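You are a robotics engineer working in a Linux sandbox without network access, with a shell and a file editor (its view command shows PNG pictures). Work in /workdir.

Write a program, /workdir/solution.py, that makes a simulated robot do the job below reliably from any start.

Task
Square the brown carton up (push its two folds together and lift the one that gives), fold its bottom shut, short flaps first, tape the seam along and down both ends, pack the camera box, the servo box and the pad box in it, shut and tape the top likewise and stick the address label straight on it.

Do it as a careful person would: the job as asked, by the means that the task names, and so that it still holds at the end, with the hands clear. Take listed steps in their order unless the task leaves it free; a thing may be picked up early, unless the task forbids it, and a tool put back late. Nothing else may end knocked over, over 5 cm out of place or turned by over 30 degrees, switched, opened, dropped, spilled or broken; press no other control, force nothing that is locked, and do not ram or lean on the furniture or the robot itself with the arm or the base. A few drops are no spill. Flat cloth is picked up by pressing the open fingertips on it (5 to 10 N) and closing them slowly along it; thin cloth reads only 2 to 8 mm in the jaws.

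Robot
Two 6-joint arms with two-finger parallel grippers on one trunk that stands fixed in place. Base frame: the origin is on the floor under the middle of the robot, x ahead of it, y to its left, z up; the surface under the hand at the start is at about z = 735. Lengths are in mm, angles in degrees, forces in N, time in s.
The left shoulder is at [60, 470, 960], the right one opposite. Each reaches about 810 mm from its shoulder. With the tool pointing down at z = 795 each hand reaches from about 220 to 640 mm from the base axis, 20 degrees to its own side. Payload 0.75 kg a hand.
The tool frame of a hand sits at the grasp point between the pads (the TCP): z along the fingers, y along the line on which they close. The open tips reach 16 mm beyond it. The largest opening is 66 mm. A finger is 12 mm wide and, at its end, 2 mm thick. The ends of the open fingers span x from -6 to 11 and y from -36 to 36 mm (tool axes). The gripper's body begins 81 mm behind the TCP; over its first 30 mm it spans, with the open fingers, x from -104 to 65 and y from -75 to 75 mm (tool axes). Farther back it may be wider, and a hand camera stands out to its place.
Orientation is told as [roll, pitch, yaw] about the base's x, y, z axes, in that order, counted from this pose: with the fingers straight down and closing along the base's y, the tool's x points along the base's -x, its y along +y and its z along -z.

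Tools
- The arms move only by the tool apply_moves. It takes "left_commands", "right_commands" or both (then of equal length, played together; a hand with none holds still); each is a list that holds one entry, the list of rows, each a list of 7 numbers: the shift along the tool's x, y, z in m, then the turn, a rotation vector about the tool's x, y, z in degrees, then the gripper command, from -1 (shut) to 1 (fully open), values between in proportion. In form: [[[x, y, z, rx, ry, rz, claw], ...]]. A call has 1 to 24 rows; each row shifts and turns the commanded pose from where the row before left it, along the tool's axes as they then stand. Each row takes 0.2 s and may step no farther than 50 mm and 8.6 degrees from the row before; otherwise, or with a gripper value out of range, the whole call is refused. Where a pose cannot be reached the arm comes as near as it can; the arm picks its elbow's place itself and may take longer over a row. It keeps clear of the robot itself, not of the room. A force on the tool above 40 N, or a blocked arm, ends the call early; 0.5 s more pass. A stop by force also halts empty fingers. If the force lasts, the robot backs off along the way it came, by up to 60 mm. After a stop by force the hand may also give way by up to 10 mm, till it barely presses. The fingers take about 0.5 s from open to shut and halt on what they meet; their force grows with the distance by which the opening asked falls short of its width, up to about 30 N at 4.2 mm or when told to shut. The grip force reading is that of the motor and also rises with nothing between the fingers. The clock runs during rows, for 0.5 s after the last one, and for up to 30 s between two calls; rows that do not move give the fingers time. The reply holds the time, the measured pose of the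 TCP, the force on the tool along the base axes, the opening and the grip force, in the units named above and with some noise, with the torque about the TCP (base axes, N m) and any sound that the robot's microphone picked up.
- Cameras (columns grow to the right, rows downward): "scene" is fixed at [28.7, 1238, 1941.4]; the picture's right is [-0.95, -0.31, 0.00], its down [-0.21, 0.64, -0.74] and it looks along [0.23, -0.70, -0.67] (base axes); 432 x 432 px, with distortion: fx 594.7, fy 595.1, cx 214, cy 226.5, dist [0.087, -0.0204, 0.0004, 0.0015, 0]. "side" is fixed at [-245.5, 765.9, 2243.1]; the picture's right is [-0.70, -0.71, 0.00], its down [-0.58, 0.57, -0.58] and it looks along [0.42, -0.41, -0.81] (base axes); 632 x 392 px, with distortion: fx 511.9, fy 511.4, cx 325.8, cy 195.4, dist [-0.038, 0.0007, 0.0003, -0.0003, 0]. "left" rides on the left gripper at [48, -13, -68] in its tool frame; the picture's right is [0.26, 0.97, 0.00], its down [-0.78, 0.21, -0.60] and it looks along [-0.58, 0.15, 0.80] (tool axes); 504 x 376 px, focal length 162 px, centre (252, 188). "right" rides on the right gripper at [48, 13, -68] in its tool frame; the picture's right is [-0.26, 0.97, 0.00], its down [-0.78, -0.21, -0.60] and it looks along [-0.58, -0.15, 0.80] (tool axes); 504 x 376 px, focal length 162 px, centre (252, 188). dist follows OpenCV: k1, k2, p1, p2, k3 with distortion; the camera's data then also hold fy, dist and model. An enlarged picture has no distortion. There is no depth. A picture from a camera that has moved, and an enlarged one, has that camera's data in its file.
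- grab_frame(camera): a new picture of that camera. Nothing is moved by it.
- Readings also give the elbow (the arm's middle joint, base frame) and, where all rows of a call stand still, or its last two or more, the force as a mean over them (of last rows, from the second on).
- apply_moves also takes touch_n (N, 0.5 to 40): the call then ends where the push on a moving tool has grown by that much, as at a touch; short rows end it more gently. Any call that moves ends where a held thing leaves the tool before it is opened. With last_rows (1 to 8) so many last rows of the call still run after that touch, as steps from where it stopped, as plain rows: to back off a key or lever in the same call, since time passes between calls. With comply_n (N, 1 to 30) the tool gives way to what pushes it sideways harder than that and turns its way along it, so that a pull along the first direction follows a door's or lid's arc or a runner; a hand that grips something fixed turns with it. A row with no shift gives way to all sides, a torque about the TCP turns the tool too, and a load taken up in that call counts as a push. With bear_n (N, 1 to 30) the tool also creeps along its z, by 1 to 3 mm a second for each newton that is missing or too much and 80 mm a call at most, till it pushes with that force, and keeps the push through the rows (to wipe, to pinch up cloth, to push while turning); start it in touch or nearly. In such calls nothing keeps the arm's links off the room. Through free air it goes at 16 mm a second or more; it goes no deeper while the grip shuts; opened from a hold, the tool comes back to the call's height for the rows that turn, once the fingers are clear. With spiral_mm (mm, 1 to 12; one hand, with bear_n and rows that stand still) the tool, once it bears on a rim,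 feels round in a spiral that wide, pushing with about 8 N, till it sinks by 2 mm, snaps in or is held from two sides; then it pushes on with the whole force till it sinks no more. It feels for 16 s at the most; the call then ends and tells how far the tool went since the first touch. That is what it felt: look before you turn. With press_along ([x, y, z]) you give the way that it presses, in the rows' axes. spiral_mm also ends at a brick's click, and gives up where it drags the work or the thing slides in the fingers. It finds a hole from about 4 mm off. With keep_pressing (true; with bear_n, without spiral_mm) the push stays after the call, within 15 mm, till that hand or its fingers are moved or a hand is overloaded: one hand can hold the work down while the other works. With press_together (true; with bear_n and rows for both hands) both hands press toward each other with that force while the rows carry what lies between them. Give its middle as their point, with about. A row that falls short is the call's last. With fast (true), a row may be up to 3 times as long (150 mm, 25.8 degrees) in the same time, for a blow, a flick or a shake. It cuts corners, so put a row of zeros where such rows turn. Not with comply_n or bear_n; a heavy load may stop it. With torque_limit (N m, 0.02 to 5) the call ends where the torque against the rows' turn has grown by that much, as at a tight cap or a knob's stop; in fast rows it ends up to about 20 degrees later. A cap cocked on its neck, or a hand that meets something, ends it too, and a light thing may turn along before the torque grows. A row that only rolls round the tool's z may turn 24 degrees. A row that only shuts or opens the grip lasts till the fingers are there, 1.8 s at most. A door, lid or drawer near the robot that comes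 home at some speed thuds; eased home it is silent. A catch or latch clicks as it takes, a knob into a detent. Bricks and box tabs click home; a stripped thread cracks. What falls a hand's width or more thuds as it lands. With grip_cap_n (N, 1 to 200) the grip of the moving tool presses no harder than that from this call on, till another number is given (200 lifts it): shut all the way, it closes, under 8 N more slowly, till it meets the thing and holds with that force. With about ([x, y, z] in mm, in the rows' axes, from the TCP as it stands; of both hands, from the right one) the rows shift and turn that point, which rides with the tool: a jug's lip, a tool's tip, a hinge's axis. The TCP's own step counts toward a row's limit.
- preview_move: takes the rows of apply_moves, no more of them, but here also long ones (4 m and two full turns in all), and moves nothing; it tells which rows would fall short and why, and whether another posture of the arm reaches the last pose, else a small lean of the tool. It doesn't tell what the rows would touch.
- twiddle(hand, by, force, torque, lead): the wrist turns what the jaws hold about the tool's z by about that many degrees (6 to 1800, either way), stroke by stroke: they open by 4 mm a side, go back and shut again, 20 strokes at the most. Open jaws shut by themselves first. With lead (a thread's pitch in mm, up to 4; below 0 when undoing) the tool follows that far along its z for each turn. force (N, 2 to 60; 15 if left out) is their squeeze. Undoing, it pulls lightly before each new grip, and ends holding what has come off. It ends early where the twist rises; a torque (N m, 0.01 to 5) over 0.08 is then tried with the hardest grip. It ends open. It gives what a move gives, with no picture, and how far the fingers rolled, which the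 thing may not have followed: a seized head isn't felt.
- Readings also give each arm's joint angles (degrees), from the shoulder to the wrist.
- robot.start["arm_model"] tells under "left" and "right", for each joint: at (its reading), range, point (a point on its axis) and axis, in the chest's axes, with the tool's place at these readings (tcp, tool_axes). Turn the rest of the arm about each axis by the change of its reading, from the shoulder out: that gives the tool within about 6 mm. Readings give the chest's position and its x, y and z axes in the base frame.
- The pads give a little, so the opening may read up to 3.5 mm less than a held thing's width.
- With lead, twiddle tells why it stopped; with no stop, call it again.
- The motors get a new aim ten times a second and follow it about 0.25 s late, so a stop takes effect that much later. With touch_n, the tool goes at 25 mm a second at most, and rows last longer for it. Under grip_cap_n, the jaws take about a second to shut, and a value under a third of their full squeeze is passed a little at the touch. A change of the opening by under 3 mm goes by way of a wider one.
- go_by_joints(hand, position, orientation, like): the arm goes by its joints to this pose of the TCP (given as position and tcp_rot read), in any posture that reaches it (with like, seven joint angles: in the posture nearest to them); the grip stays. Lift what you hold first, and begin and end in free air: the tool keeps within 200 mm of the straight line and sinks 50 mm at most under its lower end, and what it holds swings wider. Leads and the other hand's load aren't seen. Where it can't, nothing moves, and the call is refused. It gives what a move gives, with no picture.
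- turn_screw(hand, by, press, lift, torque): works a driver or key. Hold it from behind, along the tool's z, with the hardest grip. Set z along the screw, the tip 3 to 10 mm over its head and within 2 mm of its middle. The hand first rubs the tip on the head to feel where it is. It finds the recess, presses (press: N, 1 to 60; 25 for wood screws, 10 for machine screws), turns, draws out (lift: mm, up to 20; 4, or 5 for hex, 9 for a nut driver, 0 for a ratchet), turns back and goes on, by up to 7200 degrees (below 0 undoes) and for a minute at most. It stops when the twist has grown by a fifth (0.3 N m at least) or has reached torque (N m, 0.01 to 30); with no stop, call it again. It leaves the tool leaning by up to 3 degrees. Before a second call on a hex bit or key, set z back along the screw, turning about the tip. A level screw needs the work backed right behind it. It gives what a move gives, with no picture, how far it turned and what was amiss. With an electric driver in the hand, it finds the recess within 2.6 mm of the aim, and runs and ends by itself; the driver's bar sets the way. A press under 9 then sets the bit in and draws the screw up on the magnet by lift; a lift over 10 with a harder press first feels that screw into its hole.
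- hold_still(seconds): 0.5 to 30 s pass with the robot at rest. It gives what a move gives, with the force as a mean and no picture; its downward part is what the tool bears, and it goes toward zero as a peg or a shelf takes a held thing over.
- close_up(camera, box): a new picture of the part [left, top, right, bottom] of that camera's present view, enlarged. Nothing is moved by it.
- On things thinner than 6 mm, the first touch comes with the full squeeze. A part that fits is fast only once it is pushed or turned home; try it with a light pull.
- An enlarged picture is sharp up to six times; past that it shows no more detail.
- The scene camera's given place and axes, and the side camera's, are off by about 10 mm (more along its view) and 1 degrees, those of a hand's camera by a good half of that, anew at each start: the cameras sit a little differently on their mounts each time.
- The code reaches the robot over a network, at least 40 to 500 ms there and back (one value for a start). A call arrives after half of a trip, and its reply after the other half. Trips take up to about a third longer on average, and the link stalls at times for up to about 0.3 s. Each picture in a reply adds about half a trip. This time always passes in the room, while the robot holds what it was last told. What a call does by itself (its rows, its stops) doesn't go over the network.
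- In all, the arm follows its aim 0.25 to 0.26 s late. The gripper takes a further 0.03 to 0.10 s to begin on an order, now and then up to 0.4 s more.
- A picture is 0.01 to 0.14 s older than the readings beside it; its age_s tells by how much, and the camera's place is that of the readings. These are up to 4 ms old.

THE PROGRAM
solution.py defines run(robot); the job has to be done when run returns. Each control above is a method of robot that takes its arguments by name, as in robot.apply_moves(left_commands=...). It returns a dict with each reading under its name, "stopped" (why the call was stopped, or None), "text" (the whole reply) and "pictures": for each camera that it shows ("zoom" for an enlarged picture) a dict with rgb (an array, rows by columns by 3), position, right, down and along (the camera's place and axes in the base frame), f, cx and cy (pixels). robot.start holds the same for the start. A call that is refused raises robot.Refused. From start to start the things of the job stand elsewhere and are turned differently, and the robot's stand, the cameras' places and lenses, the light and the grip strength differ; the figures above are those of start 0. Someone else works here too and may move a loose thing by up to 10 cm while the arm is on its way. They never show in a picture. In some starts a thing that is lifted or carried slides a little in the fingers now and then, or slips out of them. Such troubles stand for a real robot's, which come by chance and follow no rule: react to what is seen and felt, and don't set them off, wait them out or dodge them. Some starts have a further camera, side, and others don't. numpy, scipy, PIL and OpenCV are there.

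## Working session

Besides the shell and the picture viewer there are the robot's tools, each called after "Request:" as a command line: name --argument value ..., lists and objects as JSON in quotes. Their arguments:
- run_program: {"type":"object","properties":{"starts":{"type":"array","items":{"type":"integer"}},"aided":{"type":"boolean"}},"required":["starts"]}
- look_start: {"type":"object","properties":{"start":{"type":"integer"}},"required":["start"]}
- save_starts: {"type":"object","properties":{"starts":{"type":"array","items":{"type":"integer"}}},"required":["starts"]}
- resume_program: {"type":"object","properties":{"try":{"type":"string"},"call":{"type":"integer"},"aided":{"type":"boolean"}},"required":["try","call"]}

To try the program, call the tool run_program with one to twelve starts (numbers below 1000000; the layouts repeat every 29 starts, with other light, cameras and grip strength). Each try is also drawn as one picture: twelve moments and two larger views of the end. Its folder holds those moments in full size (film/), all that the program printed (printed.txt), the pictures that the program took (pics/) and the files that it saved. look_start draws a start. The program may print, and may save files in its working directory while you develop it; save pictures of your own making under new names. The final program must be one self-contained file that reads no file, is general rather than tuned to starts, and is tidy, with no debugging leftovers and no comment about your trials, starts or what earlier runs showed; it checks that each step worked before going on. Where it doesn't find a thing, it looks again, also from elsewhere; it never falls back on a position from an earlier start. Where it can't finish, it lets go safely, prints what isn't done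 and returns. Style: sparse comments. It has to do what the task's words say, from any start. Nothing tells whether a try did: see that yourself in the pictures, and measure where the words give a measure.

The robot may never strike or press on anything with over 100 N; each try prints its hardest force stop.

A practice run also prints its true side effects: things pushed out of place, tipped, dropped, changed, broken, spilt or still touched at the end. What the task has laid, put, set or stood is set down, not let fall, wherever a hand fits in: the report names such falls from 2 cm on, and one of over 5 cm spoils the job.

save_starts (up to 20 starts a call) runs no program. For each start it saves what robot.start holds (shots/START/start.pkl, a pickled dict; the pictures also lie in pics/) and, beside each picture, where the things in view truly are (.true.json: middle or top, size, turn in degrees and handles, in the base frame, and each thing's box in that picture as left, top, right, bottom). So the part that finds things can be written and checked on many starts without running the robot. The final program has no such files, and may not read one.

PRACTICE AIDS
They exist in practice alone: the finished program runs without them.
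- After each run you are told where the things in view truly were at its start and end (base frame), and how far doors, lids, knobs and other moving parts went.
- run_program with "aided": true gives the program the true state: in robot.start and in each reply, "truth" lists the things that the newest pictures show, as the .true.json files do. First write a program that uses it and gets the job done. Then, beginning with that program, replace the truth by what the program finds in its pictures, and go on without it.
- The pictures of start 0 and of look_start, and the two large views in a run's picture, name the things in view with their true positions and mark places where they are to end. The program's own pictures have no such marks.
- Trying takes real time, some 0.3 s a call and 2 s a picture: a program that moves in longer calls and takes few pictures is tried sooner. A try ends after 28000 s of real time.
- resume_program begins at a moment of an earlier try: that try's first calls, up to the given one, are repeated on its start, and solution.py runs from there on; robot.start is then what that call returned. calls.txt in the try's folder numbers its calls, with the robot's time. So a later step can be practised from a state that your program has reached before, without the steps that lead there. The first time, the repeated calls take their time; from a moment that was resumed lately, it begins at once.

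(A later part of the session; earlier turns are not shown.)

```bash
cd /workdir; sed -n 1,330p dev/src/f_job.py
```

```text
# ---------------------------------------------------------------- the job

MIDDLE = vec(480, 0, TABLE)
OPEN, TUCKED, SPRUNG, SHUT = (0, 0, 0, 0), (0, 86, 0, 86), (50, 88, 50, 88), (90, 90, 90, 90)
SPREAD, SPREAD_TUCKED = (-48, 0, -48, 0), (-48, 86, -48, 86)


class Workplace(Body):
    """Finds things and gets about between them."""

    def __init__(self, robot):
        super().__init__(robot)
        self.bench, self.places = Bench(), {}
        self.carton, self.shear, self.flaps = None, 2, OPEN

    def approach(self, *path):
        """Brings a hand to the first pose of a path, in the posture that suits all of it."""
        hand, jaw = path[0].hand, 66 if path[0].jaw is None else path[0].jaw
        if jaw < self.arms[hand].jaw:
            self.jaws(hand, jaw)
        self.travel(hand, easiest_posture(path)[1], self.bench.gap)
        if jaw > self.arms[hand].jaw:
            self.jaws(hand, jaw)

    def approach_both(self, *legs):
        for path in zip(*legs):
            self.approach(*path)

    def rest(self, *hands):
        for hand in hands or SIDE:
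            self.approach(resting(hand))

    def note(self, name, place):
        self.places[name] = place
        self.bench.bulk[name] = put(KINDS[name].bulk, place)
        return place

    def spot(self, name, views, guess=None):
        """A thing's place, near the guess or else anywhere; None if the views do not show it."""
        kind = KINDS[name]

        def shape(x):
            return put(kind.parts, Frame(*x, kind.z))

        if guess is None:
            allowed = self.bench.gap(GRID + (kind.z + 5) * EZ, name, 'unknown') > 5
            guess = search(views, shape, kind.look, kind.yaws, vec(*MIDDLE[:2], kind.z), allowed)
            allowed &= norm(GRID[..., :2] - guess[:2], axis=-1) < 60
            guess = search(views, shape, kind.look, kind.yaws, vec(*guess[:2], kind.z), allowed)
        x, support = fit(views, shape, kind.look, guess[:3], (15, 15, 10))
        within = np.vstack([.6 * solid.points @ axes.T + middle for solid, axes, middle in shape(x)])
        if any(share > .5 and kind.look.colour(view.colours(within)).mean() > .15 for view, share in zip(views, support)):
            return Frame(*x, kind.z)

    def find(self, name, views=None):
        """Looks where the thing was last seen, then all over the table, then from other places."""
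        hand, known = KINDS[name].hand, self.places.get(name)
        place = known and self.spot(name, self.look(known.at(), 320 if name == 'carton' else 190, [hand]), known)
        place = place or self.spot(name, views or self.look(MIDDLE, 750, [hand]))
        for x, y in (340, 340), (300, 500), (440, 200), (300, 150), (480, 440):
            if not place:
                self.approach(lookout(hand, x, y))
                place = self.spot(name, self.look(MIDDLE, 750, [hand]))
        if not place:
            raise Trouble(f'the {name} is nowhere to be seen')
        return self.note(name, place)

    def come_near(self, name, path_to):
        """Hovers at a thing till it is seen to be still there; path_to gives the hand's poses for a place."""
        for _ in range(4):
            place = self.places[name]
            path = path_to(place)
            self.approach(*path)
            if self.find(name).near(place, 10, 8) and norm(self.arms[path[0].hand].goal.p - path[0].p) < 5:
                return self.places[name]
        raise Trouble(f'the {name} does not stay put')

    def fit_carton(self, shape, guesses, spread, height):
        """The best fit from the guesses at the carton's state, searching for its place if it has strayed."""
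        place = self.carton[:3]
        for hands_aside in (False, True):
            views = self.look(self.carton._replace(z=height).at(), 300)
            if hands_aside:
                near = self.carton._replace(z=height).at()
                place = search(views[2:] or views, lambda x: shape(vec(*x, *guesses[0])), CARTON_LOOK,
                               self.carton.yaw + np.arange(-60, 61, 10), near, norm(GRID - near * (1, 1, 0), axis=-1) < 160)
            fits = [fit(views, shape, CARTON_LOOK, (*place, *guess), spread, (28, 16, 8, 4, 2.5)) for guess in guesses]
            x, support = max(fits, key=lambda f: f[1].sum())
            if np.sort(support)[-2:].mean() > .35:
                self.bench.bulk['carton'] = shape(x)
                return x
            for hand in SIDE:
                self.approach(lookout(hand, 300, 440) if not hands_aside else resting(hand))
        raise Trouble('the carton is not as it should be')

    def locate_lying(self, *shears):
        x = self.fit_carton(lying_carton, [[shear] for shear in shears], (20, 20, 8, 15), TABLE + 70)
        self.carton, self.shear = Frame(*x[:3]), x[3]
        return self.carton

    def locate(self, *states):
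        """The standing carton's rim; states are the flap angles that it may have."""
        rim = self.carton.z
        x = self.fit_carton(lambda x: standing_carton(x, rim), [(90, *flaps) for flaps in states or [self.flaps]],
                            (15, 15, 6, 1.5, 8, 8, 8, 8), rim - 40)
        self.carton, self.flaps = Frame(*x[:3], rim), x[4:]
        return self.carton

    def in_hand(self, hand, parts, look, grip):
        """How a held thing has slid in the fingers: along them, across them and in pitch."""
        view, tool = self.view(hand), self.pose(hand)
        look = look._replace(outside=neither(look.inside, black))
        x, support = fit([view], lambda x: placed(placed(parts, *grip.slid(*x)), tool.R, tool.p), look,
                         (0, 0, 0, 0), (6, 3, 6, 3), (12, 8, 4, 2, 1))
        return x[:3] if support[0] > .25 else ZERO


class Job(Workplace):
    def __init__(self, robot):
        super().__init__(robot)
        self.station = self.gun_rest = self.flat_goal = None
        self.held = {}
        self.overfold = 134

    def attempt(self, step, *arguments):
        for tries_left in (2, 1, 0):
            try:
                return step(*arguments)
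            except Trouble:
                self.let_go()
                if not tries_left:
                    raise

    def let_go(self):
        """Backs both hands off, sets down what they hold and parks them."""
        for hand, arm in self.arms.items():
            now = arm.goal
            for retreat in (self.go, within_reach(now.moved(45 * EZ - 25 * now.R[:, 2]))), (self.put_back, hand), (self.rest, hand):
                try:
                    retreat[0](retreat[1])
                except Trouble:
                    pass

    def put_back(self, hand):
        name, grip = self.held.get(hand, (None, None))
        if name and self.opening(hand) > 12:
            if name == 'tape gun':
                self.put_gun()
            else:
                place = self.places[name]
                over, down = (grip.pose(hand, place.R, place.at(up=up)) for up in (190, 0))
                self.go(within_reach(over), down.moved(20 * EZ))
                self.go(down, speed=30)
                self.jaws(hand, 66)
                self.go(down.moved(80 * EZ))
        self.held.pop(hand, None)
        self.arms[hand].weight, self.arms[hand].contact = 0, TIP

    # Getting ready

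    def calibrate(self):
        """Fits the errors of arms and cameras to many views of the flat carton."""
        kind = KINDS['carton']

        def shape(x):
            return put(kind.parts, Frame(*x))

        for hand in SIDE:
            self.approach(lookout(hand))
        guess = search(self.look(MIDDLE, 750), shape, kind.look, kind.yaws, MIDDLE, GRID[..., 0] < 700)
        target = Frame(*guess).at(SHORT / 2)
        before, views = self.look(target, 300), []
        for hand in SIDE:
            for q in calibration_postures(hand, target, self.bench.gap):
                self.travel(hand, q, self.bench.gap)
                views.append(self.view(hand))
            self.approach(lookout(hand))
        views = before + views + self.look(target, 300)
        self.rig.values[:] = 0
        x, support = fit(views, shape, kind.look, guess, (30, 30, 8), (55, 40, 25, 12, 6, 3, 2), self.rig)
        if np.median(support) < .4 or np.abs(support[:len(before)] - support[-len(before):]).max() > .3:
            self.rig.values[:] = 0
            raise Trouble('the views of the carton disagree')
        self.note('carton', Frame(*x))
        return views

    def survey(self):
        self.bench, self.places = Bench(), {}
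        views = self.calibrate()
        overview = self.look(MIDDLE, 750)
        for name in 'tape gun', 'label', *BOXES:
            self.find(name, overview)
        self.bench.map(views + overview)
        self.station, self.gun_rest = plan_station(self.bench, self.places['tape gun'])

    def nudge_gun(self):
        if self.places['tape gun'].near(self.gun_rest, 10, 6):
            return
        grip = self.grip_gun()
        self.go(self.arms[RIGHT].goal.moved(12 * EZ), grip.pose(RIGHT, self.gun_rest.R, self.gun_rest.at(up=12)), speed=50)
        self.lower_gun(grip)
        self.approach(lookout(RIGHT))

    def slide_box(self, name, keep_out=()):
        """Draws a box out of the way and into reach, with the fingertips on its top."""
        top = BOXES[name][2] / 2

        def press(place, up, force=0):
            return pressing(LEFT, place.at(up=top + up) - 7 * way, force, 26)

        for _ in range(5):
            place = self.places[name]
            goal = plan_box(self.bench, name, place, self.station, keep_out)
            if goal.near(place, 1, 1):
                return
            way = unit(goal.at() - place.at())
            self.approach(press(place, 60), press(place, 0), press(goal, 0))
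            if self.find(name).near(place, 8, 10):
                self.go(press(place, 8))
                self.go(press(place, 1), press(place, -1, 4), speed=30)
                self.go(press(goal, -1, 4), speed=60)
                self.go(press(goal, 3), press(goal, 70), speed=80)
                self.note(name, goal)
                self.jaws(LEFT, 66)
                self.find(name)

    def make_room(self):
        """Moves the boxes and the flat carton to where the work needs them."""
        for _ in range(4):
            flat = self.places['carton']
            goal = plan_flat(self.bench, flat)
            fingers = [upright(block(110, 70, 60), -165, 0, 30)]
            for name in sorted(BOXES, key=lambda name: -self.places[name].y):
                self.slide_box(name, flat_sweep(flat, goal) + put(fingers, goal))
            if flat.near(goal, 10, 4):
                break
            self.approach_both(dragging(flat, 70), dragging(flat, 0), dragging(goal, 0))
            if self.find('carton').near(flat, 10, 4):
                self.go(dragging(flat, 12))
                self.go(dragging(flat, 2), dragging(flat, -1, 6), speed=30)
                self.go(*[dragging(flat.toward(goal, t), -1, 6) for t in (.25, .5, .75, 1)], speed=60)
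                self.go(dragging(goal, 3), dragging(goal, 80), speed=80)
                self.note('carton', goal)
            self.rest()
            self.find('carton')
        self.carton = self.places['carton']

    # Making the carton up

    def pry(self, hand):
        """Pushes the folds together and, if the one on this hand's side gives, lifts it."""
        self.make_room()
        flat, stop = self.carton if hand == RIGHT else self.carton.shifted(SHORT, 0, 180), OTHER[hand]
        apart = [stopping(flat, stop, 0, -18), lifting(flat, hand, 2.5).moved(30 * flat.e)]
        above = [pose.moved(55 * EZ) for pose in apart]
        squeeze = [[stopping(flat, stop, 0, 7), lifting(flat, hand, angle)] for angle in (2.5, 2.5, 7, 11, 15, 20, 25)]
        rise = [[stopping(flat, stop, angle), lifting(flat, hand, angle)] for angle in range(30, 96, 5)]
        self.approach_both(above, apart, rise[-1])
        if not self.find('carton').near(self.carton, 5, 2):
            return
        self.go([pose.moved(10 * EZ) for pose in apart], speed=60)
        self.trim(*SIDE)
        self.go(apart, *squeeze, speed=28)
        x, support = fit(self.look(flat.at(75, 0, 30), 300), lying_carton, CARTON_LOOK, (*flat[:3], 22), (4, 4, 2, 15))
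        if x[3] < 12 or support.max() < .4:
            self.go(*squeeze[:1:-1], apart, above, speed=60)
            self.rest()
            self.find('carton')
            return
        self.go(*rise, speed=80)
        self.carton = flat._replace(yaw=self.carton.yaw)
        self.wait(4)
        self.go(*rise[:3:-1], [stopping(flat, stop, 50, -20), lifting(flat, hand, 35)], speed=80)
        self.go([above[0], lifting(flat, hand, 35).moved(50 * flat.e)])
        self.rest()
        self.locate_lying(90 + 45 * SIDE[hand], 90 + 65 * SIDE[hand], 90 + 88 * SIDE[hand])

    def bend_past_square(self):
        """Bends the open tube so far that it springs back to square."""
        hand = RIGHT if self.shear < 90 else LEFT
        flat, stop, start = self.carton.shifted(0, 0, 180 * (hand == LEFT)), OTHER[hand], 90 - abs(self.shear - 90)
        slant = easiest((0, -.2, .2, .7), lambda slant: [[straddling(flat, hand, slant, a)] for a in (start - 8, 70, 92)])
        apart = [stopping(flat, stop, start, -20), straddling(flat, hand, slant, start, off=45)]
        rise = [[stopping(flat, stop, angle), straddling(flat, hand, slant, angle, force)]
                for angle, force in zip(np.linspace(start, 92, 10), np.linspace(0, 12, 10))]
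        over = [shearing(flat, stop, angle, 0, force) for angle, force in np.linspace((92, 12), (self.overfold, 5), 9)]
        away = rise[-1][0].moved(25 * EZ - 60 * flat.e)
        self.approach(apart[0].moved(50 * EZ), apart[0], rise[-1][0], away, over[0], over[-1])
        self.approach(apart[1].moved(20 * EZ), apart[1], rise[-1][1])
        self.go(apart, speed=80)
        self.go(*rise, speed=60)
        self.go(away, away.moved(150 * EZ), shearing(flat, stop, 92, 30), shearing(flat, stop, 92, 10))
        self.go(shearing(flat, stop, 92, 1), over[0], speed=30)
        self.go(straddling(flat, hand, slant, 92))
        self.jaws(hand, 66)
        self.go(straddling(flat, hand, slant, 92, off=70).opened(66), speed=80)
        self.go(*over, speed=60)
        self.wait(8)
        self.go(*[shearing(flat, stop, angle, up) for angle, up in np.linspace((self.overfold, 0), (100, 12), 7)], speed=50)
        self.go(shearing(flat, stop, 100, 70))
        self.rest()
        self.locate_lying(90, 70, 110, self.shear)
        self.overfold = np.clip(self.overfold + (self.shear - 90) * SIDE[hand], 120, 150)

    def square(self):
        for hand in RIGHT, RIGHT, RIGHT, LEFT, RIGHT, LEFT, RIGHT:
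            if sin(self.shear) < .4:
                self.pry(hand)
            else:
                self.bend_past_square()
            if abs(self.shear - 90) < 5:
                return
        raise Trouble('the carton does not stay square')

    def stand_up(self):
        """Tips the tube over so that its bottom flaps point up."""
        if self.carton.z > TABLE:
            self.carton = self.carton._replace(z=TABLE)
            self.locate_lying(90)
        middle = self.carton.shifted(SHORT / 2 * cos(self.shear))._replace(z=TABLE + CARD + SHORT / 2)
        goal = Frame(max(self.station.x, self.bench.edge + 90), self.station.y + 30, -92, RIM_BOTTOM_UP)
        high, down = goal._replace(z=TABLE + 172), goal._replace(z=goal.z - 51)

        def way(roll):
            lifted = [clamping(middle._replace(z=high.z - 25), roll, -3, 8)]
            return ([clamping(middle._replace(z=middle.z + 50), roll, 50), clamping(middle, roll, 25)]
                    + lifted + [clamping(high, roll - turned, -3, 8) for turned in (10, 30, 50, 70, 90)])

        roll = easiest((30, 20, 10, 0), way)
        self.approach_both(*way(roll))
```

```bash
cd /workdir; sed -n 330,630p dev/src/f_job.py; cat dev/src/g_run.py; cat dev/hook.py
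```

```text
        self.approach_both(*way(roll))
        self.go(clamping(middle, roll, 25), clamping(middle, roll, 6))
        self.go(clamping(middle, roll, 0), clamping(middle, roll, -3, 8), speed=30)
        self.go(*way(roll)[2:], speed=100)
        self.carton, self.flaps, roll = goal, OPEN, roll - 90
        self.go(clamping(down, roll, -3, 8), speed=50)
        self.go(clamping(down, roll, 0), clamping(down, roll, 15), speed=40)
        self.go(clamping(down._replace(z=down.z + 80), -30, 100))
        self.rest()
        self.locate()

    def fold_short_flaps(self):
        """Bends them well past level, so that they stay down."""
        rim, before = self.carton, self.flaps
        legs = [tucking(rim, *at) for at in ((-42, 95), (-38, 55), (10, 50), (32, 25), (33, 0), (24, -22), (18, -34), (12, -42))]
        self.approach_both(*legs)
        self.go(*legs[1:5], speed=80)
        self.go(*legs[5:], speed=40)
        self.wait(8)
        self.go(tucking(rim, 30, -5), tucking(rim, 20, 95), speed=100)
        self.rest()
        self.locate((before[0], 86, before[2], 86), (before[0], 15, before[2], 86), (before[0], 86, before[2], 15), before)
        if min(self.flaps[1::2]) < 55:
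            raise Trouble('a short flap still stands')

    def go_to_station(self):
        """Slides and turns the carton by an upright long flap."""
        goal = self.station._replace(z=self.carton.z)
        for _ in range(3):
            rim = self.carton
            if rim.near(goal, 10, 4):
                return
            way = [pinching(rim.toward(goal, t), 2, 0) for t in np.linspace(0, 1, 8)]
            self.approach(pinching(rim, 70, 44), *way)
            self.go(pinching(rim, 0, 44), speed=80)
            self.jaws(LEFT, 0)
            self.go(*way, speed=80)
            self.jaws(LEFT, 40)
            self.go(pinching(goal, 70, 40))
            self.carton = goal
            self.rest(LEFT)
            self.locate()
        if not self.carton.near(goal, 25, 8):
            raise Trouble('the carton cannot be moved into place')

    def fold_long_flaps(self):
        rim, before = self.carton, self.flaps
        start = min(*before[::2], 0) - 25
        above = [pose.moved(60 * EZ) for pose in folding(rim, start, 92)]
        self.approach_both(above, folding(rim, start, 65), folding(rim, 94))
        self.go(folding(rim, start, 90), folding(rim, start + 5, 65), speed=80)
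        self.go(*[folding(rim, angle) for angle in np.linspace(start + 15, 94, 12)], speed=60)
        self.wait(5)
        self.go(folding(rim, 60), folding(rim, 0, 80), speed=100)
        self.rest()
        self.locate(SPRUNG, (0, 86, 0, 86), before)
        if min(self.flaps[::2]) < 30:
            raise Trouble('a long flap does not stay folded')

    def turn_over(self):
        rim = self.carton
        middle = rim._replace(z=rim.z - 56.5)
        high, down = self.station._replace(yaw=rim.yaw, z=TABLE + 185), self.station._replace(yaw=rim.yaw, z=TABLE + 56)

        def pinch(frame, roll, tilt, up=0):
            return flipping(frame._replace(z=frame.z + up), roll, tilt, -1, 10)

        above = flipping(middle._replace(z=middle.z + 60), 0, 25, 45)
        carry = [pinch(middle, 0, 20, 20)] + [pinch(high, roll, 12 * cos(roll)) for roll in range(0, 181, 15)]
        carry += [pinch(down, 180, -30, 24)]
        self.approach_both(above, pinch(middle, 0, 25), *carry)
        self.go(flipping(middle, 0, 25, 25), flipping(middle, 0, 25, 6))
        self.go(flipping(middle, 0, 25, 0), pinch(middle, 0, 25), speed=30)
        self.go(*carry, speed=100)
        self.carton, self.flaps = down._replace(z=RIM_UPRIGHT), OPEN
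        self.go(pinch(down, 180, -32), speed=30)
        self.go(flipping(down._replace(z=down.z + 2), 180, -32, 3), flipping(down._replace(z=down.z + 9), 180, -32, 25), speed=40)
        self.go(flipping(down._replace(z=down.z + 110), 180, -15, 60))
        self.rest()
        self.locate()

    # Taping

    def grip_gun(self):
        gun = self.come_near('tape gun', lambda gun: [gripping(gun, 90), gripping(gun), gripping(gun, 180)])
        self.go(gripping(gun, 30), speed=100)
        self.trim(RIGHT)
        self.go(gripping(gun), speed=60)
        if not 17 < self.jaws(RIGHT, 0) < 26:
            self.jaws(RIGHT, 40)
            raise Trouble('the handle is not between the fingers')
        self.held[RIGHT] = 'tape gun', GUN_GRIPPED
        self.arms[RIGHT].weight = GUN_WEIGHT
        return GUN_GRIPPED

    def gun_grip(self):
        """How the gun now sits in the hand."""
        grip = self.held[RIGHT][1]
        slip = self.in_hand(RIGHT, GUN_RED, GUN_LOOK, grip)
        if np.abs(slip).max() > 1.2:
            grip = grip.slid(*slip)
            self.held[RIGHT] = 'tape gun', grip
        self.arms[RIGHT].contact = grip.p + grip.R @ GUN_ROLLER
        return grip

    def lower_gun(self, grip):
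        down = grip.pose(RIGHT, self.gun_rest.R, self.gun_rest.at())
        self.go(down.moved(10 * EZ), speed=100)
        self.go(down.moved(-3 * EZ), speed=25)
        self.arms[RIGHT].weight, self.arms[RIGHT].contact = 0, TIP
        self.go(down.moved(-EZ), speed=25)
        self.jaws(RIGHT, 40)
        del self.held[RIGHT]
        self.note('tape gun', self.gun_rest)
        self.go(down.moved(130 * EZ))

    def take_gun(self):
        grip, rim = self.grip_gun(), self.carton
        self.go(self.arms[RIGHT].goal.moved(180 * EZ), speed=200)
        stations = (170, 70, 0), (140, -45, -30), (125, 12, 0), (0, 12, 12), (-125, 12, 58), (-125, -50, 62)
        self.swing(RIGHT, WRIST_OVER, easiest_posture([rolling(rim, grip, *at) for at in stations])[1])

    def put_gun(self):
        grip = self.gun_grip()
        over = grip.pose(RIGHT, self.gun_rest.R, self.gun_rest.at(up=180))
        if self.arms[RIGHT].goal.R[2, 2] > -.7:
            self.go(rolling(self.carton, grip, 100, 70, 0), rolling(self.carton, grip, 170, 70, 0))
            self.swing(RIGHT, WRIST_OVER, postures(over)[0])
        grip = self.gun_grip()
        self.go(grip.pose(RIGHT, self.gun_rest.R, self.gun_rest.at(up=40)))
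        self.lower_gun(grip)

    def roll(self, *stations, push=ZERO, twist=0, speed=25):
        """Moves the roller through (along, up, lean) stations."""
        grip = self.held[RIGHT][1]
        self.go(*[rolling(self.carton, grip, *at, push, twist) for at in stations], speed=speed)

    def start_tape(self):
        """Sticks the tape's end to the far wall and rolls it up to the edge; tape is heard as it runs."""
        for force in 5.5, 7, 8.5:
            self.heard.clear()
            self.roll((160, 40, -5), (150, -42, -30), speed=150)
            self.gun_grip()
            self.roll((135, -42, -30), speed=50)
            self.roll((125, -42, -30))
            self.roll(*[(125, up, -30) for up in range(-42, -6, 7)], push=-force * self.carton.e, twist=-force + .5)
            self.roll((127, -7, -30))
            if 'rip' in self.heard:
                return
        raise Trouble('the tape does not take')

    def end_tape(self):
        """Rolls the tape down the near wall and draws it over the blade."""
        self.roll((-108, 14, 30), (-130, 14, 50), (-130, -16, 62), speed=40)
        self.gun_grip()
        self.roll((-125, -16, 62))
        self.roll(*[(-125, up, 62) for up in (-16, -22, -28, -34, -40, -43, -46)], push=5 * self.carton.e, twist=7)
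        self.roll((-132, -46, 62), speed=40)
        self.heard.clear()
        for along in range(-150, -241, -15):
            self.roll((along, -45, 45), speed=60)
            if 'snap' in self.heard:
                break
        self.roll((along - 10, -35, 40), speed=60)

    def tape(self):
        rim = self.locate()
        self.take_gun()
        self.approach(holding(rim, 90), holding(rim, 0))
        self.go(holding(rim, 10), speed=60)
        self.go(holding(rim, -3, 25), speed=30)
        self.start_tape()
        self.roll((127, 18, -20), (105, 18, 0), speed=40)
        self.gun_grip()
        self.roll((105, 12, 0))
        self.roll((105, 12, 0), (85, 12, 4), (65, 12, 8), push=-8 * EZ, speed=30)
        self.go(holding(rim, 0), holding(rim, 40).moved(-15 * rim.e), speed=60)
        self.go(steadying(rim, 60).moved(70 * rim.w - 40 * rim.e))
        self.roll((30, 12, 10), (0, 12, 12), (-40, 12, 15), (-80, 12, 20), push=-8 * EZ, speed=40)
        self.go(steadying(rim, 30), steadying(rim, 0), steadying(rim, -3, 20), speed=80)
        self.roll((-105, 12, 25), push=-8 * EZ, speed=40)
        self.end_tape()
        self.go(steadying(rim, 0), steadying(rim, 60).moved(60 * rim.w))
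        self.rest(LEFT)
        self.roll((-190, 60, 10), (0, 70, 10), speed=150)
        self.put_gun()
        self.rest(RIGHT)
        self.locate(SHUT, SPRUNG)
        if min(self.flaps[::2]) < 78:
            raise Trouble('the tape does not hold the flaps')

    # Packing

    def spread_long_flaps(self):
        rim = self.carton
        self.approach_both(spreading(rim, 8, 130), spreading(rim, 10), spreading(rim, -90))
        self.go(spreading(rim, 9, 90), spreading(rim, 10), speed=100)
        self.go(*[spreading(rim, angle) for angle in range(-10, -91, -10)], speed=60)
        self.wait(5)
        self.go(spreading(rim, -55), spreading(rim, -28, 60), spreading(rim, 0, 110), speed=100)
        self.rest()
        self.locate(SPREAD, OPEN)
        if max(self.flaps[::2]) > -25:
            raise Trouble('a long flap does not stay open')

    def plan_pick(self, name, place):
        """The grip and the hand's poses, from above the box to its seat."""
        _, width, height = BOXES[name]
        plans = []
        for grip, yaw in product(box_grips(name, height), (0, 180)):
            R, jaw = turn(yaw * EZ) @ place.R, min(66, width + 18)
            above, down, lifted = (within_reach(grip.pose(LEFT, R, place.at(up=up), jaw), limit=596) for up in (65, 0, 190))
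            path = [above, down, lifted, *packing(self.carton, name, grip, height)]
            room = self.bench.gap(hand_points(down), name).min()
            plans.append((min(easiest_posture(path)[0], 20) - lack(room, 8), grip, path))
        return max(plans, key=lambda plan: plan[0])[1:]

    def pack(self, name):
        _, width, height = BOXES[name]
        kind, rim = KINDS[name], self.locate()
        self.find(name)
        self.slide_box(name)
        place = self.come_near(name, lambda place: self.plan_pick(name, place)[1])
        grip, path = min((self.plan_pick(name, place),), key=len)
        self.go(path[1].moved(25 * EZ), speed=100)
        self.trim(LEFT)
        self.go(path[1], speed=50)
        if abs(self.jaws(LEFT, 0) - width + 1.5) > 5:
            self.jaws(LEFT, path[1].jaw)
            raise Trouble(f'the {name} is not between the fingers')
        self.held[LEFT] = name, grip
        self.go(path[2].opened(0), *packing(rim, name, grip, height)[:2])
        self.go(packing(rim, name, grip, height)[2], speed=80)
        grip = grip.slid(*self.in_hand(LEFT, kind.parts, kind.look, grip))
        way = packing(rim, name, grip, height)
        self.go(way[3], speed=60)
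        self.trim(LEFT)
        self.go(way[4], speed=40)
        self.jaws(LEFT, width + 5)
        del self.held[LEFT], self.bench.bulk[name]
        self.go(*way[3:0:-1], speed=100)
        self.jaws(LEFT, 66)
        along, across, _ = SEATS[name]
        seat = rim.shifted(along, across, 90)
        _, support = fit([self.view(LEFT)], lambda x: put(kind.parts, Frame(*x, FLOOR + height / 2)), kind.look, seat[:3], (8, 8, 6))
        self.rest(LEFT)
        if support.max() < .2:
            raise Trouble(f'the {name} is not in the carton')

    # The label

    def stick_label(self):
        rim = self.locate()
        far_end = rim.shifted(50, -32)._replace(z=rim.z + CARD / 2)

        def way(label, roll):
            edge = label.shifted(-50)
            return [label_pinch(edge, roll, -25, 70, 24), label_pinch(edge, roll, 8, 0), label_pinch(edge, roll, -30, 130),
                    label_pinch(far_end, roll, -62, 130), label_pinch(far_end, roll, -90, 8), label_pinch(far_end, roll, -125, 15)]

        roll = max((0, 180), key=lambda roll: easiest_posture(way(self.find('label') if not roll else self.places['label'], roll))[0])
        edge = self.come_near('label', lambda label: way(label, roll)).shifted(-50)
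        self.go(label_pinch(edge, roll, -15, 0))
        self.trim(RIGHT)
        self.go(label_pinch(edge, roll, 8, 0), speed=40)
        self.jaws(RIGHT, 0)
        self.go(label_pinch(edge, roll, -10, 12), label_pinch(edge, roll, -30, 60), speed=40)
        self.go(label_pinch(edge, roll, -30, 130), label_pinch(far_end, roll, -65, 130), label_pinch(far_end, roll, -65, 80))
        self.go(*[label_pinch(far_end, roll, *at) for at in ((-69, 55), (-80, 37), (-87, 22), (-91, 8))], speed=30)
        self.approach(dabbing(rim, 60, 60, 90), dabbing(rim, 38, -32, 0), dabbing(rim, -42, -60, 0))
        self.go(dabbing(rim, 38, -32, 40))
        self.dab(rim, (38, -32), (20, -32))
        self.go(label_pinch(far_end, roll, -91, 11, 10))
        self.go(label_pinch(far_end, roll, -103, 11), label_pinch(far_end, roll, -128, 15), speed=30)
        self.go(label_pinch(far_end, roll, -150, 80), speed=80)
        self.dab(rim, (0, -32), (-20, -32), (-40, -32))
        self.dab(rim, *product((-42, -21, 0, 21, 42), (-60, -4)))
        self.go(dabbing(rim, 30, 60, 80))
        self.rest()

    def dab(self, rim, *spots):
        """Presses each spot, and stays on the last."""
        legs = [pose for spot in spots for pose in (dabbing(rim, *spot, 12), dabbing(rim, *spot, 2), dabbing(rim, *spot, -1, 8),
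                                                   dabbing(rim, *spot, -1, 8), dabbing(rim, *spot, 2), dabbing(rim, *spot, 12))]
        self.go(self.arms[LEFT].goal.moved(12 * EZ), *legs[:-2], speed=50)

    def steps(self):
        return [('survey the bench', self.survey), ('make room for the carton', self.nudge_gun), ('lay the carton ready', self.make_room),
                ('square the carton', self.square), ('stand it bottom up', self.stand_up),
                ('fold the short bottom flaps', self.fold_short_flaps), ('move it beside the gun', self.go_to_station),
                ('fold the long bottom flaps', self.fold_long_flaps), ('tape the bottom', self.tape),
                ('turn it upright', self.turn_over), ('line it up', self.go_to_station), ('open the top', self.spread_long_flaps),
                *[(f'pack the {name}', self.pack, name) for name in BOXES],
                ('fold the short top flaps', self.fold_short_flaps), ('fold the long top flaps', self.fold_long_flaps),
                ('tape the top', self.tape), ('stick the label on', self.stick_label)]


def run(robot):
    job = Job(robot)
    steps = job.steps()
    for i, (_, *step) in enumerate(steps):
        try:
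            job.attempt(*step)
        except Trouble as trouble:
            print(f'Stopped, as {trouble}. Not done: ' + '; '.join(name for name, *_ in steps[i:]) + '.')
            return
    print('The carton is packed, taped and labelled.')


# ---- development wrapper ----
import pickle, traceback, time, json
from PIL import Image
np.set_printoptions(precision=1, suppress=True, linewidth=220)
def log(*a):
    with open('log.txt', 'a') as f: print(*a, file=f)
def short(v):
    if isinstance(v, Frame): return '(%.0f %.0f %.1f)' % v[:3]
    if isinstance(v, np.ndarray): return str(v)
    return str(v)
STATE = dict(n=0, pics=0, T={})
_call = Body.call
def call(self, control, **kw):
    t = time.time()
    try: r = _call(self, control, **kw)
    except Trouble as e: log('   REFUSED', control, str(e)[:200]); raise
    STATE['n'] += 1
    for th in r.get('truth') or []: STATE['T'][th['name'].replace('brown carton ', '')] = dict(th, n=STATE['n'])
    if control in ('apply_moves', 'go_by_joints'):
        hands = [kw['hand']] if 'hand' in kw else [h for h in SIDE if h + '_commands' in kw]
        heard = re.findall(r'heard: (.*)', r['text']); s = ''
        for h in hands:
            p, g = self.pose(h), self.arms[h].goal
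            s += ' %s %s e%s r%.1f F%s o%.1f' % (h[0], g.p.round().astype(int), p.p - g.p, norm(turn_between(p.R, g.R)), np.round(r[h + '_force']).astype(int), self.opening(h))
        log('  .', STATE['n'], '%.0fs' % r['time_s'], control[0], s, ('HEARD ' + ','.join(heard)) if heard else '', ('STOP ' + r['stopped'][:150]) if r['stopped'] else '', 'REACH' if 'reach' in r['text'] else '')
    return r
Body.call = call
def truth(name):
    T = STATE['T']; t = T.get({'carton': 'brown carton', 'tape gun': 'red tape gun', 'label': 'address label'}.get(name, name))
    if not t or STATE['n'] - t['n'] > 6: return ''
    out = 'TRUE %s %s tilt %s' % (t['centre'], t['yaw'], t['tilt'])
    if name == 'carton':
        if t['tilt'] > 60 and 'left wall' in T:
            yaw = t['yaw']; sg = -1 if yaw > 45 else 1; f = Frame(*t['centre'][:2], yaw - 180 * (sg < 0)); th = T['left wall']['now']
            out = 'TRUE (%.0f %.0f %.0f) z%.0f' % (*f.at(sg * 76.75 * cos(th), 76.75 * sin(th))[:2], f.yaw, t['centre'][2])
        out += ' ' + ' '.join('%s%s=%.0f' % (k[0], k.split()[1][0].upper(), v['now']) for k, v in sorted(T.items()) if 'now' in v and 'punch' not in k and (abs(v['now']) > 2 and 'flap' in k or k == 'left wall') and STATE['n'] - v['n'] < 7)
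    return out
_fit = fit
def fit(views, shape, look, guess, spread, *a):
    x, support = _fit(views, shape, look, guess, spread, *a)
    STATE.setdefault('fits', []).append((views, shape(x), look, support, x))
    if len(views) < 9: log('     fit', x, (support * 100).astype(int))
    else: log('     fit', x, (support * 100).astype(int), views[0].rig.values)
    return x, support
def picture(tag):
    fits = STATE.pop('fits', [])
    if not fits: return
    views, parts, look, support, x = max([f for f in fits if f[0] is fits[-1][0]], key=lambda f: f[3].sum())
    ims = []
    for v in views[:4]:
        k = 480 / v.size[0]; im = cv2.resize(np.clip(v.rgb, 0, 255).astype('u1'), None, fx=k, fy=k, interpolation=cv2.INTER_AREA)
        v.place(np.zeros(6)); i, uv, n, z = v.outline(parts); ok = v.match(parts, look, 3)[0]
        for j, p in zip(i, uv): cv2.circle(im, tuple((((p + .5) * k - .5) * 16).astype(int).tolist()), 16, (0, 255, 0) if j in ok else (255, 0, 255), -1, cv2.LINE_AA, 4)
        ims.append(np.pad(im[:480], ((0, max(0, 480 - len(im))), (0, 0), (0, 0))))
    Image.fromarray(np.hstack(ims)).save('v%04d_%s.jpg' % (STATE['n'], tag.replace(' ', '_')), quality=85)
def traced(cls, method, show):
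    f = getattr(cls, method)
    def g(self, *a, **k):
        try: out = f(self, *a, **k)
        except Trouble as e:
            log('   TROUBLE in', method, str(e)[:200]); picture(method + '_failed'); raise
        show(self, out, *a); return out
    setattr(cls, method, g)
traced(Workplace, 'find', lambda s, o, name, *a: (log('   find', name, short(o), truth(name)), picture(name)))
traced(Workplace, 'locate', lambda s, o, *a: (log('   locate', short(o), np.array(s.flaps), truth('carton')), picture('carton')))
traced(Workplace, 'locate_lying', lambda s, o, *a: (log('   lying', short(o), '%.1f' % s.shear, truth('carton')), picture('lying')))
traced(Workplace, 'in_hand', lambda s, o, *a: (log('   in_hand', o), picture('inhand')))
traced(Job, 'calibrate', lambda s, o: (log('   calibrated', short(s.places['carton']), truth('carton')), picture('cal')))
traced(Job, 'survey', lambda s, o: log('   plan', short(s.station), short(s.gun_rest), 'edge', s.bench.edge))
for _n in ('plan_flat', 'plan_box'):
    def _w(f, n):
        def g(*a):
            o = f(*a); log('   ' + n, a[1] if n == 'plan_box' else '', short(o)); return o
        return g
    globals()[_n] = _w(globals()[_n], _n)
import os
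def slow(n, cams=(), point=None, radius=200):
    """split moves into n-row calls, with pictures"""
    send = Body.send
    def g(self, tracks):
        for i in range(0, max(map(len, tracks.values())), n):
            send(self, {h: t[i:i + n] for h, t in tracks.items()})
            ims = []
            for c in cams:
                if c in SIDE: ims.append(self.view(c).rgb)
            if any(c not in SIDE for c in cams): ims += [v.rgb for v in self.look(point if point is not None else self.pose(list(tracks)[-1]).p, radius, ()) if v.camera in cams]
            if ims:
                Image.fromarray(np.hstack([cv2.resize(np.clip(im, 0, 255).astype('u1'), (int(im.shape[1] * 376 / im.shape[0]), 376)) for im in ims])).save('s%04d.jpg' % STATE['n'], quality=85)
                log('      ', truth('carton'))
    Body.send = g
    return lambda: setattr(Body, 'send', send)
def run(robot):
    job = Job(robot); first = 0
    if RESUME:
        ck = pickle.load(open(RESUME, 'rb')); first = ck.pop('_i'); STATE['n'] = ck.pop('_n')
        job.rig.slots, job.rig.spread, job.rig.values = ck.pop('_rig')
        job.fixed = []
        for d in ck.pop('_fixed'): v = View.__new__(View); vars(v).update(d, rig=job.rig); job.fixed.append(v)
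        for h, d in ck.pop('_arms').items(): d['command'] = Pose(*d['command']); vars(job.arms[h]).update(d)
        b = ck.pop('_bench'); job.bench.field, job.bench.edge = b[:2]; job.bench.bulk = {}
        for k, parts in b[2].items():
            job.bench.bulk[k] = []
            for d, R, t in parts: s = Solid.__new__(Solid); vars(s).update(d); job.bench.bulk[k].append((s, R, t))
        un = lambda v: Frame(*v[1:]) if isinstance(v, tuple) and len(v) and isinstance(v[0], str) and v[0] == 'F' else {k: un(x) for k, x in v.items()} if isinstance(v, dict) else v
        vars(job).update(un(ck))
    steps = job.steps()
    for i, (name, step, *args) in list(enumerate(steps))[first:LAST + 1]:
        log('===== %d %s, call %d, %.0fs, cpu %.0f' % (i, name, STATE['n'], job.reply['time_s'], time.process_time()))
        def logged(*a):
            try: return step(*a)
            except Trouble as e: log('   TROUBLE', str(e)[:200], [f'{f.name}:{f.lineno}' for f in traceback.extract_tb(e.__traceback__)][1:4]); picture('trouble'); raise
        try: job.attempt(logged, *args) if RETRY else logged(*args)
        except Trouble: log('===== FAILED', name); return
        except Exception: log('===== CRASH', traceback.format_exc()); return
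        picture('end%d' % i)
        pk = lambda v: ('F', *map(float, v)) if isinstance(v, Frame) else {k: pk(x) for k, x in v.items()} if isinstance(v, dict) else v
        ck = pk({k: v for k, v in vars(job).items() if k not in ('robot', 'reply', 'rig', 'fixed', 'arms', 'bench')})
        ck.update(_i=i + 1, _n=STATE['n'], _rig=(job.rig.slots, job.rig.spread, job.rig.values), _fixed=[{k: x for k, x in vars(v).items() if k != 'rig'} for v in job.fixed],
                  _arms={h: {k: tuple(x) if k == 'command' else x for k, x in vars(a).items() if k != 'rig'} for h, a in job.arms.items()},
                  _bench=(job.bench.field.astype('f4'), job.bench.edge, {k: [(vars(s), R, t) for s, R, t in p] for k, p in job.bench.bulk.items()}))
        pickle.dump(ck, open('ck_%02d.pkl' % (i + 1), 'wb'))
    log('===== END call %d, %.0fs' % (STATE['n'], job.reply['time_s']))
```

```bash
cd /workdir; cat dev/src/b_vision.py
```

```text
# ---------------------------------------------------------------- shapes

class Solid:
    """A block or a disc about its own origin, with points and tangents along its edges."""

    def __init__(self, outline, height, step, is_round=False):
        count = len(outline)
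        self.is_round = is_round
        self.corners = np.array([(x, y, z) for z in (-height / 2, height / 2) for x, y in outline])
        self.half = np.abs(self.corners).max(0)
        edges = [(k + i, k + (i + 1) % count) for k in (0, count) for i in range(count)]
        points, tangents = [], []
        for a, b in self.corners[edges + [(i, i + count) for i in range(count)]]:
            pieces = round(norm(b - a) / step)
            points += [a + (b - a) * (i + .5) / pieces for i in range(pieces)]
            tangents += [unit(b - a)] * pieces
        self.points, self.tangents = np.array(points), np.array(tangents)

    def distance(self, points):
        beyond = np.abs(points) - self.half
        if self.is_round:
            beyond = np.stack([norm(points[..., :2], axis=-1) - self.half[0], beyond[..., 2]], -1)
        return norm(np.maximum(beyond, 0), axis=-1) + np.minimum(beyond.max(-1), 0)


def block(x, y, z, step=10):
    return Solid(vec((-x, -y), (x, -y), (x, y), (-x, y)) / 2, z, step)


def disc(radius, height, step=8):
    return Solid([radius * level(a)[:2] for a in range(0, 360, 12)], height, step, True)


def placed(parts, R, origin):
    """A shape is a list of parts: (solid, axes, middle)."""
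    return [(solid, R @ axes, origin + R @ middle) for solid, axes, middle in parts]


def upright(solid, *middle):
    return solid, np.eye(3), vec(*middle)


def edge_points(parts):
    return np.vstack([solid.points @ axes.T + middle for solid, axes, middle in parts])


def distance(parts, points):
    return np.min([solid.distance((points - middle) @ axes) for solid, axes, middle in parts], 0)


CARD, FLAP, LONG, SHORT = 3.5, 76, 220, 150
END, FLANK = LONG / 2 + CARD / 2, SHORT / 2 + CARD / 2
RIM_BOTTOM_UP, RIM_UPRIGHT = TABLE + 176.5, TABLE + 102.5
WALLS = block(LONG, CARD, 101, 12), block(SHORT, CARD, 94, 12)
FLAPS = block(LONG - 3, CARD, FLAP, 12), block(SHORT - 8, CARD, FLAP, 12)


def carton(shear, upper, lower):
    """The tube along z. Walls count anticlockwise from the long one at -y; a flap folded inward is at 90."""
    parts, corner = [], -LONG / 2 * EX - SHORT / 2 * level(shear)
    for i, direction in enumerate((0, shear, 180, 180 + shear)):
        wall, axes = WALLS[i % 2], turn(direction * EZ)
        middle = corner + axes @ vec(wall.half[0], -CARD / 2, 0)
        corner = corner + 2 * wall.half[0] * axes[:, 0]
        parts.append((wall, axes, middle))
        for end, angle in ((1, upper[i]), (-1, lower[i])):
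            flap = axes @ turn(-end * angle * EX)
            parts.append((FLAPS[i % 2], flap, middle + end * (wall.half[2] * EZ + FLAP / 2 * flap[:, 2])))
    return parts


def lying_carton(x):
    """x: the middle and heading of the wall on the table, and the angle of the short walls."""
    frame, shear = Frame(*x[:3]), x[3]
    middle = frame.at(SHORT / 2 * cos(shear), 0, CARD + SHORT / 2 * sin(shear))
    return placed(carton(shear, [0] * 4, [0] * 4), np.c_[frame.e, EZ, -frame.w], middle)


def standing_carton(x, rim):
    """x: middle, heading, shear and the angles of the upper flaps."""
    frame, lower = Frame(*x[:3], rim), 90 * (rim == RIM_UPRIGHT)
    return placed(carton(x[3], x[4:], [lower] * 4), frame.R, frame.at(up=-50.5))


GUN_HEIGHT, LABEL_HEIGHT = TABLE + 29, TABLE + 75
GUN_RED = [upright(block(129, 20.5, 28, 6), -87, -17, -1.4), upright(disc(38.3, 3), 38, 10.5, 23.4)]
GUN_BODY = [GUN_RED[0], upright(disc(53, 58, 12), 38, 10.5, 0), upright(block(75, 45, 56, 12), 116.5, -40, 0)]
GUN_GRIP, GUN_ROLLER, GUN_IN_HAND = vec(-35, -16.5, 0), vec(142, -49, 0), np.diag([1.0, -1.0, -1.0])
LABEL = [upright(block(100, 76, .3, 5), 0, 0, 0)]
FEEDER = [upright(block(120, 118, 75), 33, 0, -37.5)]
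BOXES = {'camera box': (90, 52, 34), 'servo box': (75, 45, 40), 'pad box': (65, 42, 32)}
GRIPPER = [upright(block(56, 150, 30, 20), 0, 0, -96), upright(block(17, 44, 20, 20), 56.5, 0, -80),
           upright(block(49, 42, 40, 20), -79.5, 0, -115), upright(block(60, 70, 110, 25), 0, 0, -165)]
GRIPPER_POINTS = np.vstack([edge_points(GRIPPER)] + [solid.corners + middle for solid, _, middle in GRIPPER])


def hand_points(pose):
    gap = 33 if pose.jaw is None else pose.jaw / 2
    fingers = [TIP + (x * (5.1 + .2 * back), y * (gap + 2 + .41 * back), -back)
               for back, x, y in product((0, 20, 40, 60), (-1, 1), (-1, 1))]
    return np.vstack([GRIPPER_POINTS, fingers]) @ pose.R.T + pose.p


# ---------------------------------------------------------------- colours

def tint(rgb):
    rgb = rgb + 3
    total = rgb.sum(-1)
    return (rgb[..., 0] - rgb[..., 2]) / total, rgb[..., 1] / total - 1 / 3, total


def brown(rgb):
    warm, green, total = tint(rgb)
    return (warm > .085) & (green > -.05) & (green < .04) & (total > 90)


def blue(rgb):
    warm, green, total = tint(rgb)
    return (warm < -.06) & (np.abs(green + .005) < .025) & (total > 90)


def red(rgb):
    warm, green, total = tint(rgb)
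    pure = rgb[..., 1] - rgb[..., 2] < .25 * (rgb[..., 0] - rgb[..., 2])
    return (warm > .14) & (green < -.05) & pure & (total > 60)


def teal(rgb):
    warm, green, total = tint(rgb)
    return (warm < -.12) & (green > .04) & (total > 50)


def purple(rgb):
    warm, green, total = tint(rgb)
    return (warm < -.1) & (green < -.05) & (total > 50)


def white(rgb):
    warm, green, total = tint(rgb)
    return (np.abs(warm - .01) < .06) & (np.abs(green) < .025) & (total > 430)


def black(rgb):
    return (rgb.sum(-1) < 200) & (np.ptp(rgb, axis=-1) < 8 + .2 * rgb.max(-1))


def either(*colours):
    return lambda rgb: np.any([colour(rgb) for colour in colours], 0)


def neither(*colours):
    return lambda rgb: ~np.any([colour(rgb) for colour in colours], 0)


class Look(NamedTuple):
    """A thing's telling colour, and the colours inside and outside its outline."""
    colour: Callable
    inside: Callable
    outside: Callable


FLAT_LOOK = Look(brown, brown, blue)
CARTON_LOOK = Look(brown, brown, neither(brown, black))
GUN_LOOK = Look(red, red, neither(red, black))
LABEL_LOOK = Look(white, white, neither(white))
BOX_LOOKS = {name: Look(colour, either(colour, white), either(blue, brown))
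             for name, colour in zip(BOXES, (teal, purple, red))}


# ---------------------------------------------------------------- vision

FIXED_ERRORS = [12, 12, 12, 1, 1, 1]
ARM_ERRORS = [5, 5, 5, .6, .6, .6, .8, .6, .5, 3, 1.5, 3]
PICTURE_ERRORS = [.7, .7, .7, .1, .1, .1]
CELL = 5
GRID = np.stack(np.meshgrid(np.arange(150, 950, CELL), np.arange(-700, 750, CELL), [0.0], indexing='ij'), -1)[:, :, 0]


class Rig:
    """Corrections to each camera's mount (shift, turn) and, for the hands, to the joint readings."""

    def __init__(self, cameras):
        self.slots, self.spread = {}, []
        for camera in cameras:
            errors = ARM_ERRORS if camera in SIDE else FIXED_ERRORS
            self.slots[camera] = slice(len(self.spread), len(self.spread) + len(errors))
            self.spread = self.spread + errors
        self.values = np.zeros(len(self.spread))

    def __getitem__(self, camera):
        return self.values[self.slots[camera]]


class View:
    """A picture and the corrected place of its camera."""

    def __init__(self, rig, camera, picture, joints=None):
        self.rig, self.camera, self.joints = rig, camera, joints
        self.rgb = picture['rgb'].astype('f4')
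        self.size = vec(*self.rgb.shape[1::-1])
        self.focal, self.centre = float(picture['f']), vec(picture['cx'], picture['cy']) - .5
        u, _, v = np.linalg.svd(np.c_[picture['right'], picture['down'], picture['along']])
        p, R = (ZERO, np.eye(3)) if joints is None else chain(camera, joints)[:2]
        self.mount = R.T @ (vec(*picture['position']) - p), R.T @ u @ v
        self.place(np.zeros(6))

    def place(self, slack):
        errors, self.slack = self.rig[self.camera], slack
        self.carrier = (ZERO, np.eye(3)) if self.joints is None else chain(self.camera, self.joints + errors[6:])
        p, R = self.carrier[:2]
        self.position = p + R @ (self.mount[0] + errors[:3]) + slack[:3]
        self.R = turn(slack[3:]) @ R @ turn(errors[3:6]) @ self.mount[1]

    def jacobian(self):
        """How the camera shifts and turns with the rig's values."""
        J = np.zeros((6, len(self.rig.values)))
        own = J[:, self.rig.slots[self.camera]]
        own[:3, :3] = own[3:, 3:6] = self.carrier[1]
        if self.joints is not None:
            axes, pivots = self.carrier[2:]
            own[:, 6:] = np.c_[np.radians(np.cross(axes, self.position - pivots)), axes].T
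        return J

    def project(self, points):
        d = (points - self.position) @ self.R
        return d[..., :2] / np.maximum(d[..., 2:], 1) * self.focal + self.centre, d[..., 2]

    def sample(self, pixels):
        flat = pixels.reshape(-1, pixels.shape[-2], 2).astype('f4')
        rgb = cv2.remap(self.rgb, flat[..., 0], flat[..., 1], cv2.INTER_LINEAR, borderValue=0)
        return rgb.reshape(*pixels.shape[:-1], 3)

    def colours(self, points):
        return self.sample(self.project(points)[0])

    def outline(self, parts):
        """The indices of the edge points on the silhouette, their pixels, outward normals and depths."""
        points = edge_points(parts)
        pixels, depth = self.project(points)
        along = self.project(points + np.vstack([solid.tangents @ axes.T for solid, axes, _ in parts]))[0] - pixels
        seen = np.flatnonzero((depth > 25) & (pixels > 2).all(1) & (pixels < self.size - 3).all(1))
        normals = along[seen, ::-1] * vec(1, -1) / np.maximum(norm(along[seen], axis=1, keepdims=True), 1e-9)
        probes = pixels[seen] + vec(.2, 3, -.2, -3)[:, None, None] * normals
        covered = np.zeros(probes.shape[:2], bool)
        for solid, axes, middle in parts:
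            corners, z = self.project(np.vstack([solid.corners, solid.points]) @ axes.T + middle)
            corners = corners[z > 15] if z.min() < 15 else corners[:len(solid.corners)]
            if len(corners) > 2:
                hull = corners[cv2.convexHull(corners.astype('f4'), returnPoints=False)[:, 0]]
                inward = (np.roll(hull, -1, 0) - hull)[:, ::-1] * vec(-1, 1)
                covered |= (probes @ inward.T >= (hull * inward).sum(1)).all(-1)
        ahead, behind = covered[:2].any(0), covered[2:].any(0)
        normals[ahead] *= -1
        on = ahead != behind
        return seen[on], pixels[seen[on]], normals[on], depth[seen[on]]

    def match(self, parts, look, reach):
        """The silhouette points that have a fitting colour edge within reach, its pixels and its normals."""
        index, pixels, normals, depth = self.outline(parts)
        self.expected = len(index)
        if not len(index):
            return index, pixels, normals
        reach = (reach * self.focal / depth)[:, None]
        step = np.maximum(reach / 14, .7)
        rgb = self.sample(pixels[:, None] + (np.arange(-17, 18) * step)[..., None] * normals[:, None])
        away = np.abs(np.arange(-14, 15)) * step / (reach + 1)
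        score = norm(rgb[:, 2:-4] - rgb[:, 4:-2], axis=2) * (1 - .4 * away) * (away < 1)
        score *= look.inside(rgb[:, :-6]) & look.outside(rgb[:, 6:])
        rows, best = np.arange(len(index)), score.argmax(1)
        ramp = rgb[rows[:, None], best[:, None] + np.arange(7)] - rgb[rows, best + 6][:, None]
        share = np.clip((ramp * ramp[:, :1]).sum(2) / np.maximum((ramp[:, :1] ** 2).sum(2), 1), 0, 1)
        edge = pixels + (best - 17.5 + share.sum(1))[:, None] * step * normals
        found = score[rows, best] > 8
        return index[found], edge[found], normals[found]


def fit(views, shape, look, guess, spread, reaches=(16, 8, 4, 2.5), rig=None):
    """Fits the parameters of a shape, and the rig if given, to the edges in the views.

    Returns them with the share of the outline that each view confirms."""
    guess, x, count = vec(*guess), vec(*guess), len(guess)
    shared = count + (len(rig.values) if rig else 0)
    prior = np.r_[spread, rig.spread if rig else [], PICTURE_ERRORS * len(views)] ** -2.0
    for view in views:
        view.place(np.zeros(6))
    for reach in reaches:
        matches = [view.match(shape(x), look, reach) for view in views]
        for _ in range(3):
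            points = edge_points(shape(x))
            slopes = np.stack([edge_points(shape(x + .01 * d)) - points for d in np.eye(count)], -1) / .01
            normal, support = np.diag(prior), np.zeros(len(views))
            gradient = prior * np.concatenate([x - guess, rig.values if rig else []] + [v.slack for v in views])
            for i, (view, (index, edge, across)) in enumerate(zip(views, matches)):
                pixels, depth = view.project(points[index])
                miss, scale = ((pixels - edge) * across).sum(1), view.focal / depth
                pull = np.c_[across * view.focal, -((pixels - view.centre) * across).sum(1)] / depth[:, None] @ view.R.T
                camera = -np.c_[pull, np.radians(np.cross(points[index] - view.position, pull))]
                J = np.c_[np.einsum('ni,nij->nj', pull, slopes[index]), camera @ view.jacobian()[:, :shared - count], camera]
                weight = 1 / (np.maximum(.5, reach / 5 * scale) ** 2 + miss ** 2)
                at = np.r_[:shared, shared + 6 * i:shared + 6 * i + 6]
                normal[np.ix_(at, at)] += J.T @ (J * weight[:, None])
                gradient[at] += J.T @ (weight * miss)
                support[i] = (np.abs(miss) < 2 * scale).sum() / max(view.expected, 20)
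            step = -np.linalg.solve(normal, gradient)
            x += step[:count]
            if rig:
                rig.values += step[count:shared]
            for view, change in zip(views, step[shared:].reshape(-1, 6)):
                view.place(view.slack + change)
    return x, support


def search(views, shape, look, yaws, near, allowed):
    """The place (x, y, yaw) in the allowed cells where a shape's shadow best covers its colour."""
    plane = GRID + near[2] * EZ
    seen = [view.colours(plane) for view in views]
    seen = [.6 * look.inside(rgb).astype('f4') + .4 * look.colour(rgb).astype('f4') for rgb in seen]
    best = []
    for yaw in yaws:
        parts = shape(vec(near[0], near[1], yaw))
        score = np.zeros(plane.shape[:2], 'f4')
        for view, mask in zip(views, seen):
            stamp = np.zeros((141, 141), 'u1')
            for solid, axes, middle in parts:
                rays = solid.corners @ axes.T + middle - view.position
                shadow = view.position + rays * (near[2] - view.position[2]) / np.minimum(rays[:, 2:], -20)
                cv2.fillConvexPoly(stamp, cv2.convexHull(((shadow - near)[:, 1::-1] / CELL + 70.5).astype('i4')), 1)
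            kernel = (2.0 * stamp - cv2.dilate(stamp, np.ones((7, 7), 'u1'))) / max(stamp.sum(), 1)
            score += cv2.filter2D(mask, -1, kernel.astype('f4'), borderType=cv2.BORDER_CONSTANT)
        cell = np.unravel_index(np.where(allowed, score, -9).argmax(), score.shape)
        best.append((score[cell], *plane[cell][:2], yaw))
    return vec(*max(best)[1:])
```

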